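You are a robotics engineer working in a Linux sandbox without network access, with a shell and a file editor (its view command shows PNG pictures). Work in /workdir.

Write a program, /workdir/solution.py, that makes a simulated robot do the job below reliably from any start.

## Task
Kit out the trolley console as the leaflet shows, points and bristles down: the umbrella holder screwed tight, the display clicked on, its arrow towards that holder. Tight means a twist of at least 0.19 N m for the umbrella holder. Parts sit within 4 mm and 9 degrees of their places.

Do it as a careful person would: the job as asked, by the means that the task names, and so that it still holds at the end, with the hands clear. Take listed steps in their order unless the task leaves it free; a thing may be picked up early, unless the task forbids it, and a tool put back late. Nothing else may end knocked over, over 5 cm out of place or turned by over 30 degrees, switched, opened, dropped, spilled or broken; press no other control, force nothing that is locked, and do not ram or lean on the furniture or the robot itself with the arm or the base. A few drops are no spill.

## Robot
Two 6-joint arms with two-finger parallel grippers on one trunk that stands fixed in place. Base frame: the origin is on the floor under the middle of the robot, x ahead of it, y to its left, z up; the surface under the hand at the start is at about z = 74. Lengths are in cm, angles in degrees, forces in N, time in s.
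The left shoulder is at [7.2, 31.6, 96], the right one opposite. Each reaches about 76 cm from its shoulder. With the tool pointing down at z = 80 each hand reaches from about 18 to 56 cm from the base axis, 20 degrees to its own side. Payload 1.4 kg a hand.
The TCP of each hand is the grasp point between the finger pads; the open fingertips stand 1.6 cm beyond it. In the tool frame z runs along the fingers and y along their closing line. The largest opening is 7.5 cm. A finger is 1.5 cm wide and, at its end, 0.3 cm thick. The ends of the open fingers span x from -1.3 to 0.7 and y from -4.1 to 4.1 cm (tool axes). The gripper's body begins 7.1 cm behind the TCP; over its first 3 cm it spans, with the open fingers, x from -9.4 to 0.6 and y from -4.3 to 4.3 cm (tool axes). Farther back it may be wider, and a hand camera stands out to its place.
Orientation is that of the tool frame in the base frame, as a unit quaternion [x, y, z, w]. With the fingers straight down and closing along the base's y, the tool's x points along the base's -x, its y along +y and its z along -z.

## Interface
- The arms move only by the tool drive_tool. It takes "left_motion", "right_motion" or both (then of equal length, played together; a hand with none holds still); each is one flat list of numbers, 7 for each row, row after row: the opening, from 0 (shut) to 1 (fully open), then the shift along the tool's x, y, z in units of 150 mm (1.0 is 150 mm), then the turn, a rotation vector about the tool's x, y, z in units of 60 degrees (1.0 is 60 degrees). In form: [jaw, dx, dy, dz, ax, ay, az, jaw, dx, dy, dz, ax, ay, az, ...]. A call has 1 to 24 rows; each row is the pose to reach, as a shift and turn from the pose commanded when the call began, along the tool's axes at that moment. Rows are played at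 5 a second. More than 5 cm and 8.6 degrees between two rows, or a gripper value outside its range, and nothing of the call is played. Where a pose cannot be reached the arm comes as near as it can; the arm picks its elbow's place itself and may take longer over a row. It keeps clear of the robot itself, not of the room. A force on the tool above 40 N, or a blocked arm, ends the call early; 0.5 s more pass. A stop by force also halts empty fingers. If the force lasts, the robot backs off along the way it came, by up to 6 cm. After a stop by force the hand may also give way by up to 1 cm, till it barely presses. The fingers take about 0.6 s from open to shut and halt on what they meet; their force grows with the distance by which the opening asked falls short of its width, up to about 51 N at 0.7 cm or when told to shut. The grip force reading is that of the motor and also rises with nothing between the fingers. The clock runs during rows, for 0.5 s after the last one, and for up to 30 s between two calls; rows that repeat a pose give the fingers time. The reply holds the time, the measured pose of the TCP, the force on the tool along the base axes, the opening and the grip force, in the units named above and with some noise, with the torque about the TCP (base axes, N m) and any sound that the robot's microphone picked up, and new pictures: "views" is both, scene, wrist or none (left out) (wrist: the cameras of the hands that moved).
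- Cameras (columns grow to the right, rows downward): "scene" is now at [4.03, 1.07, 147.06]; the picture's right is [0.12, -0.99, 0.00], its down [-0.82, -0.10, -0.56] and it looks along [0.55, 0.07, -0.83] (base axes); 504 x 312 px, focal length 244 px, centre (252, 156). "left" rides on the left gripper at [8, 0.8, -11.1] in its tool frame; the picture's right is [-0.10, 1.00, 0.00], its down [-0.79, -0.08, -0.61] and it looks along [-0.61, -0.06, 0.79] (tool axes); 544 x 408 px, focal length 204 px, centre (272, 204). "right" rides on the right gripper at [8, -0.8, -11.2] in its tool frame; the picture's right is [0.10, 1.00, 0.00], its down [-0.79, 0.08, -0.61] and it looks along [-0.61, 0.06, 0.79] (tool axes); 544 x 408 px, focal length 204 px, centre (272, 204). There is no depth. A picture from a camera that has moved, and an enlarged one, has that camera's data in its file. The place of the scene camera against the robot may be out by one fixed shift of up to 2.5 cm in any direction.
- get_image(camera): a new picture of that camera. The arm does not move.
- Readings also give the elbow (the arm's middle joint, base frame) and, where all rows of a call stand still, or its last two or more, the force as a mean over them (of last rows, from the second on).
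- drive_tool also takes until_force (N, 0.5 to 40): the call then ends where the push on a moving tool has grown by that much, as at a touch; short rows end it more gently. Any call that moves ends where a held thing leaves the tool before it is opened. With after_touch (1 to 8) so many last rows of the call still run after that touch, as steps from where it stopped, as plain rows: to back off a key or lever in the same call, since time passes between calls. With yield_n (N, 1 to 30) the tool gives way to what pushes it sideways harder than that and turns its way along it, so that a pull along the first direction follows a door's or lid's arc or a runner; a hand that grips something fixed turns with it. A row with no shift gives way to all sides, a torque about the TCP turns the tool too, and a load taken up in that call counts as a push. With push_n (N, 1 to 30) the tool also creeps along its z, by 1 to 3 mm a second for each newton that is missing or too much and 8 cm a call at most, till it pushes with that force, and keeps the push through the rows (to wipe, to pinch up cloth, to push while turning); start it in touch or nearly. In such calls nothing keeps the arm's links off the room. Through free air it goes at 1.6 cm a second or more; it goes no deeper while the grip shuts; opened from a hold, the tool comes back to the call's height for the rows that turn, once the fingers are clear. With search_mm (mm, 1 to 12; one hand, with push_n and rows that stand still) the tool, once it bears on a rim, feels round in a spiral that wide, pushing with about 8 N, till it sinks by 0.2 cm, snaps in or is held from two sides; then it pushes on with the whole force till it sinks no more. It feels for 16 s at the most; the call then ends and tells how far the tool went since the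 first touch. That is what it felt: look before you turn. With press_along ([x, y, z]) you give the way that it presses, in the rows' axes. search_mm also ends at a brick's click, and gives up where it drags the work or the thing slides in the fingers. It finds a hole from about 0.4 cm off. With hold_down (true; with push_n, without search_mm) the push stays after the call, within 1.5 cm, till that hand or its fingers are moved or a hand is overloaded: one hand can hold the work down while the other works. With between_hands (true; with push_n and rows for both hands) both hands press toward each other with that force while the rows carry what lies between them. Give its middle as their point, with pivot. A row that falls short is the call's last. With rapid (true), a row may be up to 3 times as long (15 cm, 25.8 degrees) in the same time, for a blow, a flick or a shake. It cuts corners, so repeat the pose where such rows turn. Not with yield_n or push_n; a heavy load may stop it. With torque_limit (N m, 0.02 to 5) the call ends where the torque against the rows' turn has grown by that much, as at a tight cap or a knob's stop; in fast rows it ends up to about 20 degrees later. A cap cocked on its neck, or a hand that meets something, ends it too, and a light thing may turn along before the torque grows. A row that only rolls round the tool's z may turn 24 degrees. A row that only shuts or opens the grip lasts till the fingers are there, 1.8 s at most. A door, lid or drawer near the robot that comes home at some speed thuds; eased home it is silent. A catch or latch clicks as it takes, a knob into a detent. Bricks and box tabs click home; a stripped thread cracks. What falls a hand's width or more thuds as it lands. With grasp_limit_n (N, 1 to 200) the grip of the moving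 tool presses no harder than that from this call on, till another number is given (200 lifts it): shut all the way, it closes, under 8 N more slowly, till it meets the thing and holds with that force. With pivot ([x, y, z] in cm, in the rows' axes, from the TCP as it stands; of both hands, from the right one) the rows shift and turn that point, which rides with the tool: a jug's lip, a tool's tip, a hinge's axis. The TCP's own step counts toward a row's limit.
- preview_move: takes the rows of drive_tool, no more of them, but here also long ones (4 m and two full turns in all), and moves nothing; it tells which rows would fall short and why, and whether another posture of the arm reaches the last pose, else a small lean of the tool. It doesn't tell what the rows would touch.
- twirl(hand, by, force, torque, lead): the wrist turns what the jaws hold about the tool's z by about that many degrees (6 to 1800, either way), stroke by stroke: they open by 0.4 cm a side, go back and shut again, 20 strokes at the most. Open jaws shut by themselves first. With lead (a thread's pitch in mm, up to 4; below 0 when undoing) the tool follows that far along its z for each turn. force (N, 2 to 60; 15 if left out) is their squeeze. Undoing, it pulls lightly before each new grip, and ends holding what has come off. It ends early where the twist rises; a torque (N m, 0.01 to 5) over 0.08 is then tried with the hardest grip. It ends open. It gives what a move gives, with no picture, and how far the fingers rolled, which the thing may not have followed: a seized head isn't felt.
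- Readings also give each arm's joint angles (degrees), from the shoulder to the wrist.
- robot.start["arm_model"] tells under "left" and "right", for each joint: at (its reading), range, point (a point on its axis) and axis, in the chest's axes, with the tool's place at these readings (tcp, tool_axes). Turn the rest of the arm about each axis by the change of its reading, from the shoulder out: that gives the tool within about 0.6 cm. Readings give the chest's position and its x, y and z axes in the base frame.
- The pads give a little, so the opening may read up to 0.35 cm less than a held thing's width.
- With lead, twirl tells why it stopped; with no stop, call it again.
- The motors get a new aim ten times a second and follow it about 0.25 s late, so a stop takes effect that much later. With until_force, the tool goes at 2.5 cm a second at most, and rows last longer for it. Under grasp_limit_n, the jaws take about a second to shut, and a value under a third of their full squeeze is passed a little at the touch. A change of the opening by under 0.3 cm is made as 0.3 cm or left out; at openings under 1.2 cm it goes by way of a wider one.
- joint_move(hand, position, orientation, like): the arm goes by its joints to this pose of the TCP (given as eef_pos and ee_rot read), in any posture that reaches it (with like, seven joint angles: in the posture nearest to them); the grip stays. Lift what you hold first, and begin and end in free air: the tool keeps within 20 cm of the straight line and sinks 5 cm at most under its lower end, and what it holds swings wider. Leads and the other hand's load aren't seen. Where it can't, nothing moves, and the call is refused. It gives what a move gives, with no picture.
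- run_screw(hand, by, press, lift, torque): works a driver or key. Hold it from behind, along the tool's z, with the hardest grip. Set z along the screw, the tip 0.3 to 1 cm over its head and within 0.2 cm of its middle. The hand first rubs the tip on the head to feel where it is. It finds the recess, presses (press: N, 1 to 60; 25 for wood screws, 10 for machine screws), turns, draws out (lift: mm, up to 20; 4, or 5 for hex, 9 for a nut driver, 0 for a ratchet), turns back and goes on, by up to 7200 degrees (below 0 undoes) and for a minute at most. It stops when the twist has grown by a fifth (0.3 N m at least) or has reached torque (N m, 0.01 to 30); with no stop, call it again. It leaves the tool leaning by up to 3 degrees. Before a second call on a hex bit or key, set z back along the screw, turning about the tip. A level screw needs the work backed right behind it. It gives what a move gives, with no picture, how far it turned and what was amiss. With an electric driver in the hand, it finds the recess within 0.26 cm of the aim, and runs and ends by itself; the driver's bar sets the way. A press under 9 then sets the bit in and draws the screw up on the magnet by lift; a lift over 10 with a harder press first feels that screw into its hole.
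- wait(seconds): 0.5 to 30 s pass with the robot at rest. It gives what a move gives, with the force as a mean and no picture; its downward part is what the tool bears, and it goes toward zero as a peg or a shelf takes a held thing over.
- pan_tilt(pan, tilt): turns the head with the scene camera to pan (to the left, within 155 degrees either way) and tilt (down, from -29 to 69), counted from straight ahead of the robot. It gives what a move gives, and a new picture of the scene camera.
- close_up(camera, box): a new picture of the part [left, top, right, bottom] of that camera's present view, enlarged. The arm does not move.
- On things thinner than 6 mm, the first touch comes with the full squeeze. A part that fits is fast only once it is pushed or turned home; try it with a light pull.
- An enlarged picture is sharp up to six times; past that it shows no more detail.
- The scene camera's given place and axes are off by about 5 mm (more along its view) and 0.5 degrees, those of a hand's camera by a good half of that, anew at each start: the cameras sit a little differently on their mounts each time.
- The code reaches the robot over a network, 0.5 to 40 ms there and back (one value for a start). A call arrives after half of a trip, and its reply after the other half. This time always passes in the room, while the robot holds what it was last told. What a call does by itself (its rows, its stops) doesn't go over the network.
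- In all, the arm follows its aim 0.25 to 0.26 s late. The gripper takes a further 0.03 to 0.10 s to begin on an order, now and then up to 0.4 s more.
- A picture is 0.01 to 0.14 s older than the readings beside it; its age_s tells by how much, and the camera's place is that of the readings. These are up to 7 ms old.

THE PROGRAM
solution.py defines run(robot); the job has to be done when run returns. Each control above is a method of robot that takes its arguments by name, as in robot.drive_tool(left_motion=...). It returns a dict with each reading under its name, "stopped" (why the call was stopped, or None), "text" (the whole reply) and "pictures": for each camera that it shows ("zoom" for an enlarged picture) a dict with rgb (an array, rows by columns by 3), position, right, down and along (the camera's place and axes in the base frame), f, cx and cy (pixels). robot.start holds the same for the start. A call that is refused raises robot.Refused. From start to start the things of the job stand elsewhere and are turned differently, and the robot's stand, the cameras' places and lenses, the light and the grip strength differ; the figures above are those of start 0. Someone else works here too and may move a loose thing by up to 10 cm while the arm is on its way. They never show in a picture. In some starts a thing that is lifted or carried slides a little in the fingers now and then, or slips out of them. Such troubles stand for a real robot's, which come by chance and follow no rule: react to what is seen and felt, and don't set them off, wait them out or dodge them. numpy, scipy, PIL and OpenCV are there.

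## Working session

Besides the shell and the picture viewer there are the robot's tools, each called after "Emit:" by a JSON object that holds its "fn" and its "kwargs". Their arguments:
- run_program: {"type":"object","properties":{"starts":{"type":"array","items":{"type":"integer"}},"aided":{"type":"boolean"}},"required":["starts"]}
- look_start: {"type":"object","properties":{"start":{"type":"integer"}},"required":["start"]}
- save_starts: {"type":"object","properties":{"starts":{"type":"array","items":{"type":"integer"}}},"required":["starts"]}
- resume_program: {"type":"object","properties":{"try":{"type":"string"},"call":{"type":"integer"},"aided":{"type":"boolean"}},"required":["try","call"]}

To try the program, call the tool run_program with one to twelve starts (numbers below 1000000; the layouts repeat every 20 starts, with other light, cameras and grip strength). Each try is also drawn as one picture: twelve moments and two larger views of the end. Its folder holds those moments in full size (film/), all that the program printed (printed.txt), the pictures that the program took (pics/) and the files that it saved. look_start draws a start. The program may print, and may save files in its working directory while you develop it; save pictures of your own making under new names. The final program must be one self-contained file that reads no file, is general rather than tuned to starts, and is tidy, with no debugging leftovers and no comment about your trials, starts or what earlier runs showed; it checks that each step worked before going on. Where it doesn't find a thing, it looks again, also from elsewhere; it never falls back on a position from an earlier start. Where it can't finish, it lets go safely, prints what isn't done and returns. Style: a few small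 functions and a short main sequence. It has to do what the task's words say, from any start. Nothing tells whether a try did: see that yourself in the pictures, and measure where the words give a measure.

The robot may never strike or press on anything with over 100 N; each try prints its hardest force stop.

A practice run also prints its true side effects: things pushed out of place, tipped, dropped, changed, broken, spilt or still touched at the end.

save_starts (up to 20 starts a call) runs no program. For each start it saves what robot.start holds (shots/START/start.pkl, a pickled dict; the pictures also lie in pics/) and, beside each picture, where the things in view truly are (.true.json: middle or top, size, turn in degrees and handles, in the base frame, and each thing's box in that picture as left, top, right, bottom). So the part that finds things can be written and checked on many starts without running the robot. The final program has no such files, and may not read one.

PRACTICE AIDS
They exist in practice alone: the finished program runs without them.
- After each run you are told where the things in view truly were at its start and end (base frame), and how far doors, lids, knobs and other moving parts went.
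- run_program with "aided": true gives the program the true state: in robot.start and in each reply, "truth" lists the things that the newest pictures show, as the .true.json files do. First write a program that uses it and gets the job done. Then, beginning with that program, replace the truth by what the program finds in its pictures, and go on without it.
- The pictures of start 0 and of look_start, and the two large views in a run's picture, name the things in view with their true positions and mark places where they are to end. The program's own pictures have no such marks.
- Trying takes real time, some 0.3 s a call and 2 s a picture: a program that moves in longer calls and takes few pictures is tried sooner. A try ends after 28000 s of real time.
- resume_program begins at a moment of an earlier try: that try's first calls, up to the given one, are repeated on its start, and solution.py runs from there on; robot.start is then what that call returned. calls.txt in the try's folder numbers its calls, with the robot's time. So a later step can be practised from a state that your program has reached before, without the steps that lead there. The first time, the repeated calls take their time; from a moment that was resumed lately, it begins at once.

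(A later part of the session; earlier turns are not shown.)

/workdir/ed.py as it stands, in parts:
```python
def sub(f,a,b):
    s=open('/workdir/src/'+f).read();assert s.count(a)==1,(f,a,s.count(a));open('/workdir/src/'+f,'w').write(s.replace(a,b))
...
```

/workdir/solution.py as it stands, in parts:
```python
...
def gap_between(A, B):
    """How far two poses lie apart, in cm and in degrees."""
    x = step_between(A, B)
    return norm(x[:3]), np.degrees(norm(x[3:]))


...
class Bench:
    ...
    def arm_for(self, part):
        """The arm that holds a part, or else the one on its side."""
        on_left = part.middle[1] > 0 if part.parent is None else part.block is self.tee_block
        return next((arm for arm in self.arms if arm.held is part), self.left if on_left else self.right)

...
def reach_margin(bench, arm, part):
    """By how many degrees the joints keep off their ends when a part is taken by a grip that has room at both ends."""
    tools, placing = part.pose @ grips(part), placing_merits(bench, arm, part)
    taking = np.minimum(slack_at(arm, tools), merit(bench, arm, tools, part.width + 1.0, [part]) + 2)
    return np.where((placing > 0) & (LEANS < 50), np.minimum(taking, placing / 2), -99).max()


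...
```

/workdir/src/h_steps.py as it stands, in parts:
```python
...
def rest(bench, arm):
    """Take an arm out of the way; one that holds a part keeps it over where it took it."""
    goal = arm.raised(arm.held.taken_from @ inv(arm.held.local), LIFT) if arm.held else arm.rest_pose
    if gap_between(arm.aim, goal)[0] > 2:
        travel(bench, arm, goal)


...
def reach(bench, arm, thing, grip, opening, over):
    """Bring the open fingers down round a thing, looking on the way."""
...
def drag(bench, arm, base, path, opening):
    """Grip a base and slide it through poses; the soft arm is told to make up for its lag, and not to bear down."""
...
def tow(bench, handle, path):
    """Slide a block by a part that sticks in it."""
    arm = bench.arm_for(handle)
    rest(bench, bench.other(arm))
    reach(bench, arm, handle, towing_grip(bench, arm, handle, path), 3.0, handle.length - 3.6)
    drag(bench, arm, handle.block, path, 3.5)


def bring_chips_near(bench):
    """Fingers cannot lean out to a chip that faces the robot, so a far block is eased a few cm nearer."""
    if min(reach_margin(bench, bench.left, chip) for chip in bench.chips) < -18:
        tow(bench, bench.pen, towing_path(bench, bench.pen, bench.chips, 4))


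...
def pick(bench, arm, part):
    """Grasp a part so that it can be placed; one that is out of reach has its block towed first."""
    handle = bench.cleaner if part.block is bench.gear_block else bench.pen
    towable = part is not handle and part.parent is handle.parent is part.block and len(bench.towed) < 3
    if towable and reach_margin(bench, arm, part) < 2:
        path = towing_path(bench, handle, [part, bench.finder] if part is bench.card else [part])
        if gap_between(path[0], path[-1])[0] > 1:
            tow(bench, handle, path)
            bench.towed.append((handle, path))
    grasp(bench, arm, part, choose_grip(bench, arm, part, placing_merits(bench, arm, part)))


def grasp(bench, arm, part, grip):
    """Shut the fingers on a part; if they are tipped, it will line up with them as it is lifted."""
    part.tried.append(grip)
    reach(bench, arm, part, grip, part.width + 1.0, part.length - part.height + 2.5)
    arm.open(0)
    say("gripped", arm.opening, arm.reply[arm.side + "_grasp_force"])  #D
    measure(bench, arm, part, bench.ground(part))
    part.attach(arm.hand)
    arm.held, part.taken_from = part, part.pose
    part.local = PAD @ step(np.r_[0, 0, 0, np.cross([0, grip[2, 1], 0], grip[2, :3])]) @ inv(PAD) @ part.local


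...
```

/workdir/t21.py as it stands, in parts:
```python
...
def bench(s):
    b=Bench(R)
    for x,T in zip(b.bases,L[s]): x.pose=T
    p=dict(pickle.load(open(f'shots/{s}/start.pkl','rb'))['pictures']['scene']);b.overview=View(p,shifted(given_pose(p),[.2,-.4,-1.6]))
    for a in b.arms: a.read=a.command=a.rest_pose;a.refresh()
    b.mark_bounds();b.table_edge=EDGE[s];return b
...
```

View /tmp/a.jpg

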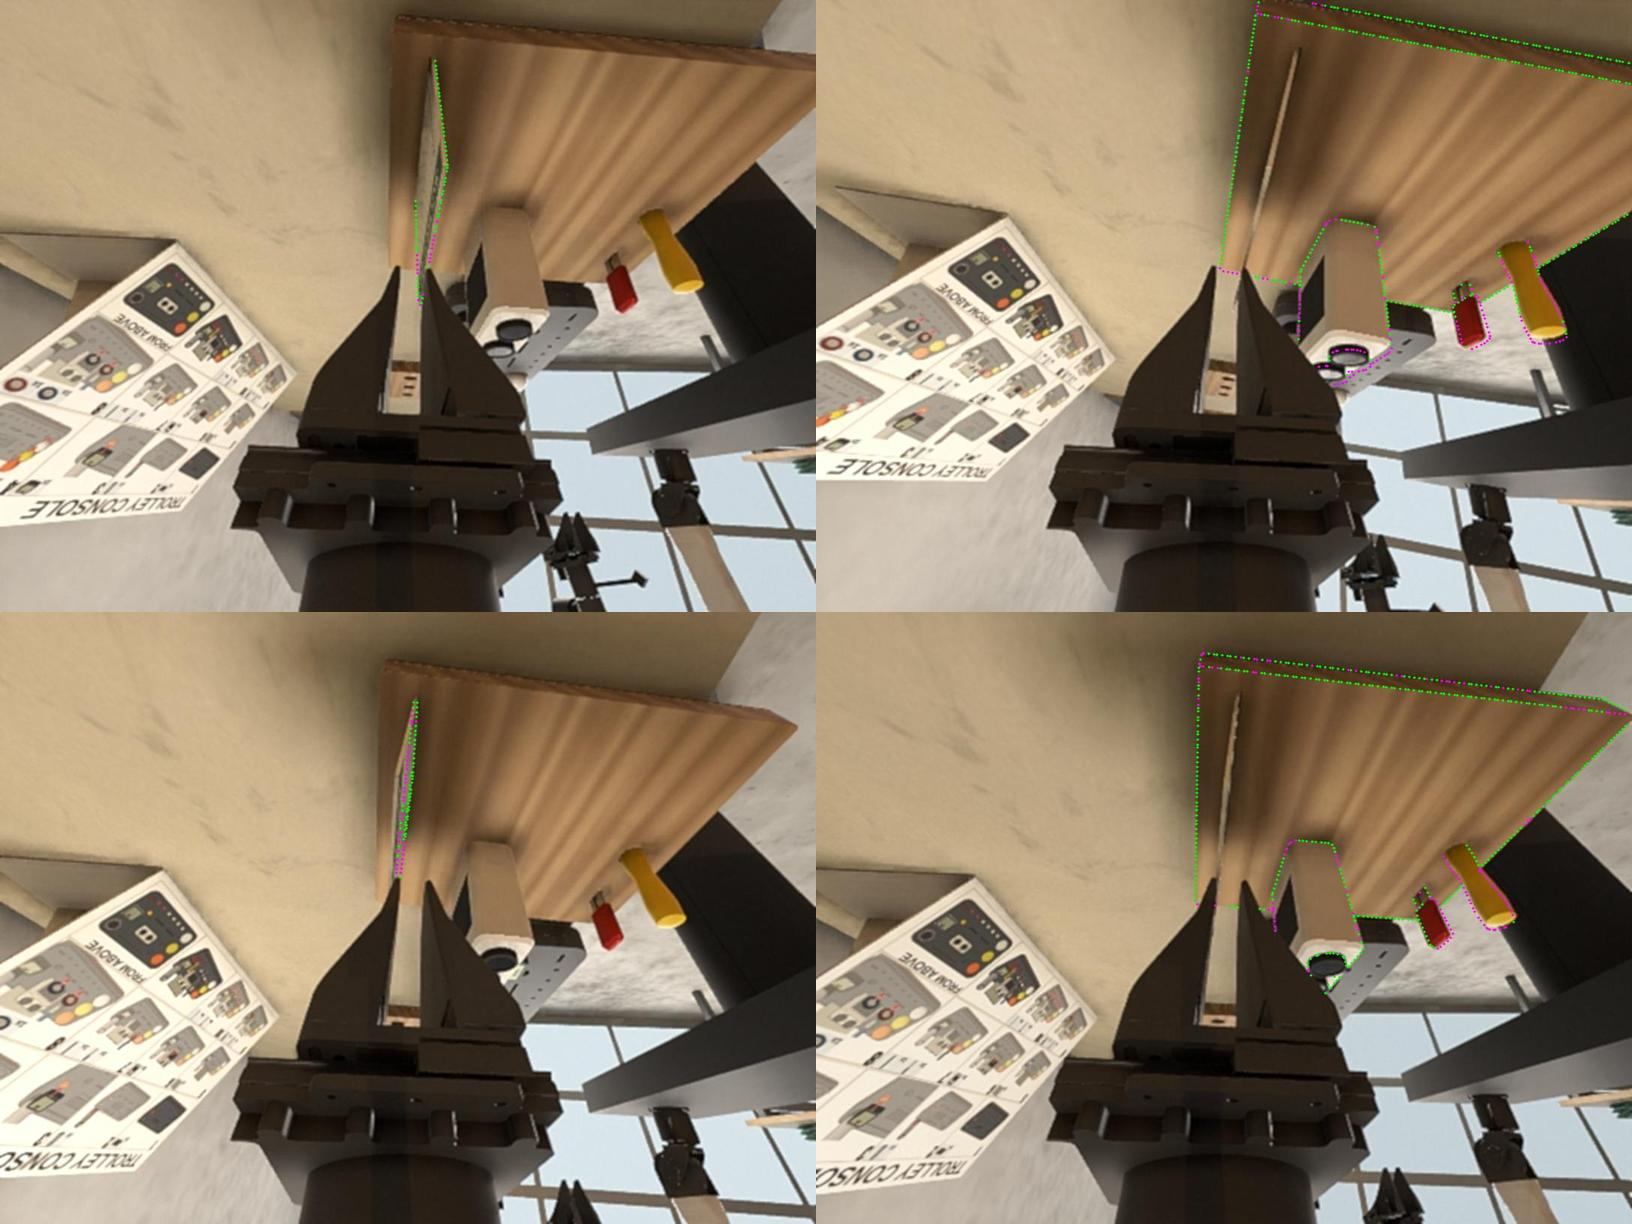

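```bash
cd /workdir && python3 - <<'E'
from ed import *
sub('h_steps.py','''    reach(bench, arm, part, grip, part.width + 1.0, part.length - part.height + 2.5)
''','''    spare = 2.2 if part is bench.card else 1.0  # the card leans in its slot, and is seen edge on
    reach(bench, arm, part, grip, part.width + spare, part.length - part.height + 2.5)
''')
sub('h_steps.py','''    """Slide a block by a part that sticks in it."""
    arm = bench.arm_for(handle)
''','''    """Slide a block by a part that sticks in it; tells whether the path led anywhere."""
    if gap_between(path[0], path[-1])[0] < 1:
        return False
    arm = bench.arm_for(handle)
''')
sub('h_steps.py','''    drag(bench, arm, handle.block, path, 3.5)
''','''    drag(bench, arm, handle.block, path, 3.5)
    return True
''')
sub('h_steps.py','''    if min(reach_margin(bench, bench.left, chip)''','''    rest(bench, bench.right)
    if min(reach_margin(bench, bench.left, chip)''')
sub('h_steps.py','''        if gap_between(path[0], path[-1])[0] > 1:
            tow(bench, handle, path)
''','''        if tow(bench, handle, path):
''')
E
python3 build.py final && wc solution.py && python3 -m pyflakes solution.py 2>/dev/null; python3 -c "import solution" && sed -n 1,330p solution.py
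```

```text
1640 lines
 1640 10087 79559 solution.py
"""Kit out the golf trolley console in the order of its leaflet.

Each thing is a shape model whose edges are fitted to the pictures. The same fits show where the hands truly are,
so each arm learns how its readings err. The console is first slid to where both arms reach it. Then each part is
taken, measured in the fingers, lowered into its place by feel, and looked at again.
"""
from functools import lru_cache
from itertools import product

import cv2
import numpy as np
from scipy import ndimage
from scipy.linalg import block_diag
from scipy.sparse import csr_matrix
from scipy.sparse.csgraph import dijkstra
from scipy.spatial import ConvexHull, KDTree
from scipy.spatial.transform import Rotation

TABLE = 74.0
GIVE = 0.011  # cm by which a hand gives way to a newton, unseen by the readings
WRIST_GIVE = np.array([0, 0, 0, 5.7, 5.7, 5.7])  # degrees for a N m
TIGHT = 0.45  # N m as read, which includes the wrist's own friction
UP, FLAT = np.array([0.0, 0.0, 1.0]), np.array([1.0, 1.0, 0.0])


# ---------------------------------------------------------------- poses (4 x 4, cm and degrees)

def pose(at=(0, 0, 0), yaw=0.0, pitch=0.0, roll=0.0):
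    """The pose turned about z, then y, then x; any of the arguments may be an array."""
    angles = np.stack(np.broadcast_arrays(yaw, pitch, roll, np.asarray(at)[..., 0])[:3], -1)
    T = np.zeros(angles.shape[:-1] + (4, 4))
    T[..., :3, :3] = Rotation.from_euler("ZYX", angles.reshape(-1, 3), True).as_matrix().reshape(T.shape[:-2] + (3, 3))
    T[..., :3, 3] = at
    T[..., 3, 3] = 1
    return T


inv = np.linalg.inv


def norm(v):
    return np.linalg.norm(v, axis=-1)


def unit(v):
    return v / (norm(v)[..., None] + 1e-12)


def wrap(angle):
    return (angle + 180) % 360 - 180


def carry(T, points):
    """The points (n x 3) in the frame in which T is given."""
    return np.asarray(points) @ np.swapaxes(T[..., :3, :3], -1, -2) + T[..., None, :3, 3]


def shifted(T, by):
    return pose(by) @ T


def yaw_of(T):
    return np.degrees(np.arctan2(T[..., 1, 0], T[..., 0, 0]))


def upright(T, height):
    return pose([T[0, 3], T[1, 3], height], yaw_of(T))


def step(x):
    """The pose for six numbers: a shift and a rotation vector in radians."""
    T = np.eye(4)
    T[:3, :3], T[:3, 3] = Rotation.from_rotvec(x[3:]).as_matrix(), x[:3]
    return T


def step_between(A, B):
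    D = inv(A) @ B
    return np.r_[D[:3, 3], Rotation.from_matrix(D[:3, :3]).as_rotvec()]


def spread(shift, turn):
    """The covariance of a step, from deviations in cm and degrees."""
    return np.diag(np.r_[np.ones(3) * shift, np.radians(np.ones(3) * turn)] ** 2 + 1e-10)


def gap_between(A, B):
    """How far two poses lie apart, in cm and in degrees."""
    x = step_between(A, B)
    return norm(x[:3]), np.degrees(norm(x[3:]))


# ---------------------------------------------------------------- the arms' links

SHOULDER = {"left": np.array([6.0, 30.0, 96.0]), "right": np.array([6.0, -30.0, 96.0])}
SHOULDER_OUT, UPPER_ARM, FOREARM, FOREARM_RISE, WRIST, PALM, PALM_OUT = 2.0, 26.4, 25.22, 13.76, 7.4, 16.65, 4.4
JOINT_RANGE = np.array([[-140, 140], [-40, 118], [24, 175], [-88, 88], [-80, 80], [-118, 118]], float)


def links(side, q):
    """The frames of shoulder, elbow, wrist, palm and tool for six joint angles."""
    q = np.moveaxis(np.asarray(q, float), -1, 0)
    shoulder = pose(SHOULDER[side], q[0]) @ pose([SHOULDER_OUT, 0, 0], pitch=q[1])
    elbow = shoulder @ pose([0, 0, UPPER_ARM], pitch=q[2] - FOREARM_RISE)
    wrist = elbow @ pose([0, 0, FOREARM], pitch=q[3] + FOREARM_RISE)
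    palm = wrist @ pose([0, 0, WRIST], roll=q[4])
    return shoulder, elbow, wrist, palm, palm @ pose(yaw=q[5]) @ pose([PALM_OUT, 0, PALM])


def joints(side, T):
    """The joint angles for tool poses, and how far each pose lies beyond the stretched arm."""
    x, z = T[..., :3, 0], T[..., :3, 2]
    palm = T[..., :3, 3] - PALM * z - PALM_OUT * x - SHOULDER[side]
    out = unit(palm * [1, 1, 0])
    across = np.cross(UP, out)
    dip = np.arctan2((z * out).sum(-1), z[..., 2])
    far = norm(palm[..., :2]) - WRIST * np.sin(dip) - SHOULDER_OUT
    high = palm[..., 2] - WRIST * np.cos(dip)
    stretch = (far ** 2 + high ** 2 - UPPER_ARM ** 2 - FOREARM ** 2) / (2 * UPPER_ARM * FOREARM)
    bend = np.arccos(np.clip(stretch, -1, 1))
    lean = np.arctan2(far, high) - np.arctan2(FOREARM * np.sin(bend), UPPER_ARM + FOREARM * np.cos(bend))
    unrolled = np.cos(dip)[..., None] * out - np.sin(dip)[..., None] * UP
    roll = np.arctan2((np.cross(unrolled, x) * z).sum(-1), (unrolled * x).sum(-1))
    swing = -np.arcsin(np.clip((z * across).sum(-1), -1, 1))
    q = np.stack([np.arctan2(out[..., 1], out[..., 0]), lean, bend, dip - lean - bend, swing, roll], -1)
    return wrap(np.degrees(q) + [0, 0, FOREARM_RISE, -FOREARM_RISE, 0, 0]), np.maximum(stretch - 1, 0)


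def off_trunk(side, T):
    """How far the hand's corners keep from the plate that bears the arms, and from the shoulder."""
    corners = carry(T, [(9.5, 0, -11.5), (-4.4, 0, -20)] + [(x, y, -6.3) for x in (-9.4, 0.6) for y in (-5, 5)])
    off_plate = np.maximum(corners[..., 0] - 17, corners[..., 2] - 91.5)
    return np.minimum(off_plate, norm((corners - SHOULDER[side])[..., :2]) - 9).min(-1)


def tool_pose(at, heading, lean=0.0):
    """Fingers down, the camera on the side opposite to the heading, the tips leaning out along it."""
    return pose(at, heading, 180 - np.asarray(lean))


# ---------------------------------------------------------------- shapes, built from convex solids

def tints(rgb):
    """Brightness and two measures of colour that shading leaves alone."""
    r, g, b = np.moveaxis(np.asarray(rgb, np.float32), -1, 0)
    total = r + g + b + 60
    return np.stack([0.3 * r + 0.59 * g + 0.11 * b + 20, 4 * (r - g) / total, 4 * (g - b) / total], -1)


class Solid:
    """A convex piece in one colour; one without a colour only hides things or is in the way."""

    def __init__(self, points, colour=None):
        hull = ConvexHull(points)
        self.points = hull.points[hull.vertices]
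        self.middle = (self.points.min(0) + self.points.max(0)) / 2
        self.radius = norm(self.points - self.middle).max()
        self.tint = np.full(3, np.nan) if colour is None else tints(colour)
        self.planes, plane_of = np.unique(hull.equations.round(5) + 0.0, axis=0, return_inverse=True)
        ends = np.stack([np.roll(hull.simplices, -1, 1), np.roll(hull.simplices, -2, 1)], -1).reshape(-1, 2)
        sides = np.stack([np.repeat(plane_of, 3), plane_of[hull.neighbors].ravel()], -1)
        ends, sides = hull.points[ends[sides[:, 0] < sides[:, 1]]], sides[sides[:, 0] < sides[:, 1]]
        cuts = np.ceil(norm(ends[:, 1] - ends[:, 0]) / 0.15).astype(int)
        self.edge_sides = np.repeat(sides, cuts, 0)
        self.edge_runs = np.repeat((ends[:, 1] - ends[:, 0]) / cuts[:, None], cuts, 0)
        counts = np.arange(cuts.sum()) - np.repeat(np.cumsum(cuts) - cuts, cuts) + 0.5
        self.edge_points = np.repeat(ends[:, 0], cuts, 0) + counts[:, None] * self.edge_runs

    def outline(self, eye):
        """Points of the outline as seen from the eye, their edges, and the outward directions."""
        facing = self.planes @ np.r_[eye, 1] > 0
        on = facing[self.edge_sides[:, 0]] != facing[self.edge_sides[:, 1]]
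        points, runs = self.edge_points[on], self.edge_runs[on]
        outward = np.cross(points - eye, runs)
        return points, runs, outward * np.sign(outward @ (eye - self.points.mean(0)))[:, None]

    def depth(self, eye, rays):
        """How far unit rays from the eye run before they meet the solid."""
        depth = np.full(len(rays), np.inf)
        near = norm(self.middle - eye) ** 2 - (rays @ (self.middle - eye)) ** 2 < self.radius ** 2
        if near.any():
            slope = rays[near] @ self.planes[:, :3].T + 1e-12
            cut = -(self.planes @ np.r_[eye, 1]) / slope
            enter, leave = np.where(slope < 0, cut, -np.inf).max(1), np.where(slope > 0, cut, np.inf).min(1)
            depth[near] = np.where((enter < leave) & (enter > 0), enter, np.inf)
        return depth

    def distance(self, points, most):
        """Roughly how far points lie outside the solid, counted up to `most`."""
        distance = np.full(len(points), float(most))
        near = ((points > self.points.min(0) - most) & (points < self.points.max(0) + most)).all(1)
        distance[near] = (points[near] @ self.planes[:, :3].T + self.planes[:, 3]).max(1, initial=-np.inf)
        return np.minimum(distance, most)


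def turned(profile, colour=None, at=(0, 0), sides=24):
    """A round solid from (radius, height) pairs."""
    a = np.linspace(0, 2 * np.pi, sides, endpoint=False)
    rings = [np.c_[at[0] + r * np.cos(a), at[1] + r * np.sin(a), z + 0 * a] for r, z in profile]
    return Solid(np.vstack(rings), colour)


def rod(width, low, high, colour=None, at=(0, 0), sides=24):
    return turned([(width / 2, low), (width / 2, high)], colour, at, sides)


def slab(long, wide, low, high, colour=None, at=(0, 0), corner=0.0, bevel=0.0):
    """A box with rounded upright edges and a bevelled top."""
    a = np.radians(np.concatenate([np.linspace(0.1, 89.9, 8) + 90 * k for k in range(4)]))
    way = np.c_[np.cos(a), np.sin(a)]
    rim = at + corner * way + np.sign(way) * (np.array([long, wide]) / 2 - corner)
    levels = (rim, low), (rim, high - bevel), (rim - bevel * way, high)
    return Solid(np.vstack([np.c_[outline, z + 0 * a] for outline, z in levels]), colour)


def disc(width, thick, height, colour):
    """A disc that stands on its rim."""
    return Solid(carry(pose([0, 0, height], roll=90), rod(width, -thick / 2, thick / 2, sides=36).points), colour)


def surface(solids, spacing):
    """Points spread over the corners, edges and faces of solids."""
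    points = [solid.points for solid in solids] + [solid.edge_points for solid in solids]
    for solid in solids:
        spans = tuple(map(slice, solid.points.min(0), solid.points.max(0) + spacing, [spacing] * 3))
        grid = np.mgrid[spans].reshape(3, -1).T
        out = grid @ solid.planes[:, :3].T + solid.planes[:, 3]
        grid = (grid - out.max(1)[:, None] * solid.planes[out.argmax(1), :3])[abs(out.max(1)) < spacing]
        points.append(grid[solid.distance(grid, 1) < 0.01])
    points = np.vstack(points)
    return points[np.unique(np.round(points / spacing), axis=0, return_index=True)[1]]


class Thing:
    """Solids that move together; the pose is kept relative to what the thing stands on or is held by."""

    missing, play = False, spread(0.02 * FLAT, 0.05 * UP)

    def __init__(self, name, solids, local=None, parent=None):
        self.name, self.solids, self.local, self.parent = name, solids, local, parent

    @property
    def pose(self):
        return self.local if self.parent is None else self.parent.pose @ self.local

    @pose.setter
    def pose(self, T):
        self.local = T if self.parent is None else inv(self.parent.pose) @ T

    def attach(self, parent):
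        T = self.pose
        self.parent = parent
        self.pose = T


# ---------------------------------------------------------------- the kit

GREY, DARK, BLACK, WHITE, STEEL = (100, 100, 106), (55, 54, 56), (22, 22, 24), (225, 220, 215), (150, 145, 145)
WOOD, WOOD_SIDE, BARE_WOOD, TABLE_TOP = (170, 120, 80), (105, 72, 42), (215, 175, 125), (175, 155, 118)
ORANGE, YELLOW, GOLD, RED = (245, 115, 50), (235, 210, 50), (215, 165, 35), (185, 35, 30)
PINK, GREEN, BLUE, SCREEN = (215, 50, 95), (35, 100, 55), (45, 80, 165), (200, 205, 160)
DECK, BLOCK_TOP = 3.6, 2.4
TEE_HOLES = [(-5.5 + 2.8 * k, -6.6) for k in range(6)]


def console_solids():
    flat = DECK, DECK + 0.004
    holes = [(1.26, (-5.5, 5.0)), (0.83, (-5.5, 1.2)), (1.67, (7.2, -2.8))] + [(0.6, at) for at in TEE_HOLES]
    slots = [(10.18, 0.35, (1.4, 7.0)), (4.15, 0.5, (-3.8, -3.0)), (4.15, 0.5, (2.2, -3.0)), (1.62, 0.42, (11.2, -6.0)),
             (7.36, 3.95, (1.0, 2.2))]
    return ([slab(27, 17.55, 0.5, DECK - 0.01, DARK, corner=2.2), slab(27, 17.55, DECK - 0.01, DECK, GREY, corner=2.2),
             slab(1.78, 1.78, DECK, DECK + 0.55, ORANGE, (10.4, 0.4), 0.1), rod(0.72, DECK, 4.85, STEEL, (10.6, 5.8))]
            + [rod(4.43, *flat, BLACK, (-10.2, y), 48) for y in (-5.4, 0, 5.4)]
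            + [rod(width, *flat, BLACK, at) for width, at in holes]
            + [slab(long, wide, *flat, BLACK, at) for long, wide, at in slots])


def block_solids():
    return [slab(19, 24, 0, BLOCK_TOP - 0.01, WOOD_SIDE), slab(19, 24, BLOCK_TOP - 0.01, BLOCK_TOP, WOOD)]


def ball(colour):
    return [turned([(2.135 * np.sin(a), 2.135 * (1 - np.cos(a))) for a in np.linspace(0, np.pi, 17)], colour, sides=32)]


def tee(long, colour):
    return [turned([(0.07, 0), (0.275, 0.85), (0.275, long - 0.9)], colour),
            turned([(0.275, long - 0.9), (0.56, long - 0.1), (0.56, long)], colour)]


def chip(colour):
    return [disc(3.98, 0.33, 2.0, colour), disc(2.43, 0.35, 2.0, WHITE)]


def holder():
    return [rod(3.8, 0, 1.6, BLACK, sides=36), turned([(1.7, 1.6), (1.7, 9.4), (1.6, 9.5)], STEEL, sides=36),
            rod(3.0, 9.5, 9.505, BLACK, sides=36)]


def display():
    arrow = Solid([(x, y, z) for x, y in ((-0.67, 0.8), (0.67, 0.8), (0, 1.53)) for z in (1.7, 1.705)], RED)
    return [slab(4.35, 4.35, 0, 1.67, BLACK, corner=0.75, bevel=0.1), slab(3.33, 3.33, 1.67, 1.7, SCREEN), arrow]


def card():
    return [slab(10, 0.18, 0, 11, WHITE), slab(9.96, 0.02, 9.24, 10.93, GREEN, (0, -0.09))]


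def finder():
    return ([slab(7.18, 3.77, 0, 9.66, WHITE, corner=0.7, bevel=0.22), slab(5.37, 0.1, 2.97, 7.72, BLACK, (0, -1.89))]
            + [rod(2.36, 9.66, 10.2, BLACK, (x, 0)) for x in (-1.57, 1.57)])


def pen():
    return [turned([(0.35, 0), (0.62, 0.3), (0.62, 6.28)], WHITE),
            turned([(0.66, 6.28), (0.66, 9.26), (0.58, 9.6)], BLUE)]


def pencil():
    return [turned([(0.06, 0), (0.36, 1.7)], BARE_WOOD), rod(0.73, 1.7, 8.9, GREEN)]


def cleaner():
    return [rod(1.58, 0, 1.35, WHITE), turned([(0.82, 1.35), (0.82, 3.13), (0.68, 4.82)], GOLD),
            turned([(0.68, 4.82), (0.9, 7.9), (0.76, 9.1)], GOLD)]


def fork():
    prongs = [slab(0.5, 0.26, 0, 3.6, STEEL, (x, 0)) for x in (-0.5, 0.5)]
    return [slab(2.14, 0.82, 3.6, 7.6, RED, corner=0.35, bevel=0.4), *prongs]
```

```bash
cd /workdir && rm -rf src_v44 && cp -r src src_v44 && cp solution.py final_v44.py && df -h . | tail -1
```

```text
/dev/vda        252G   13G   69G  16% /
```

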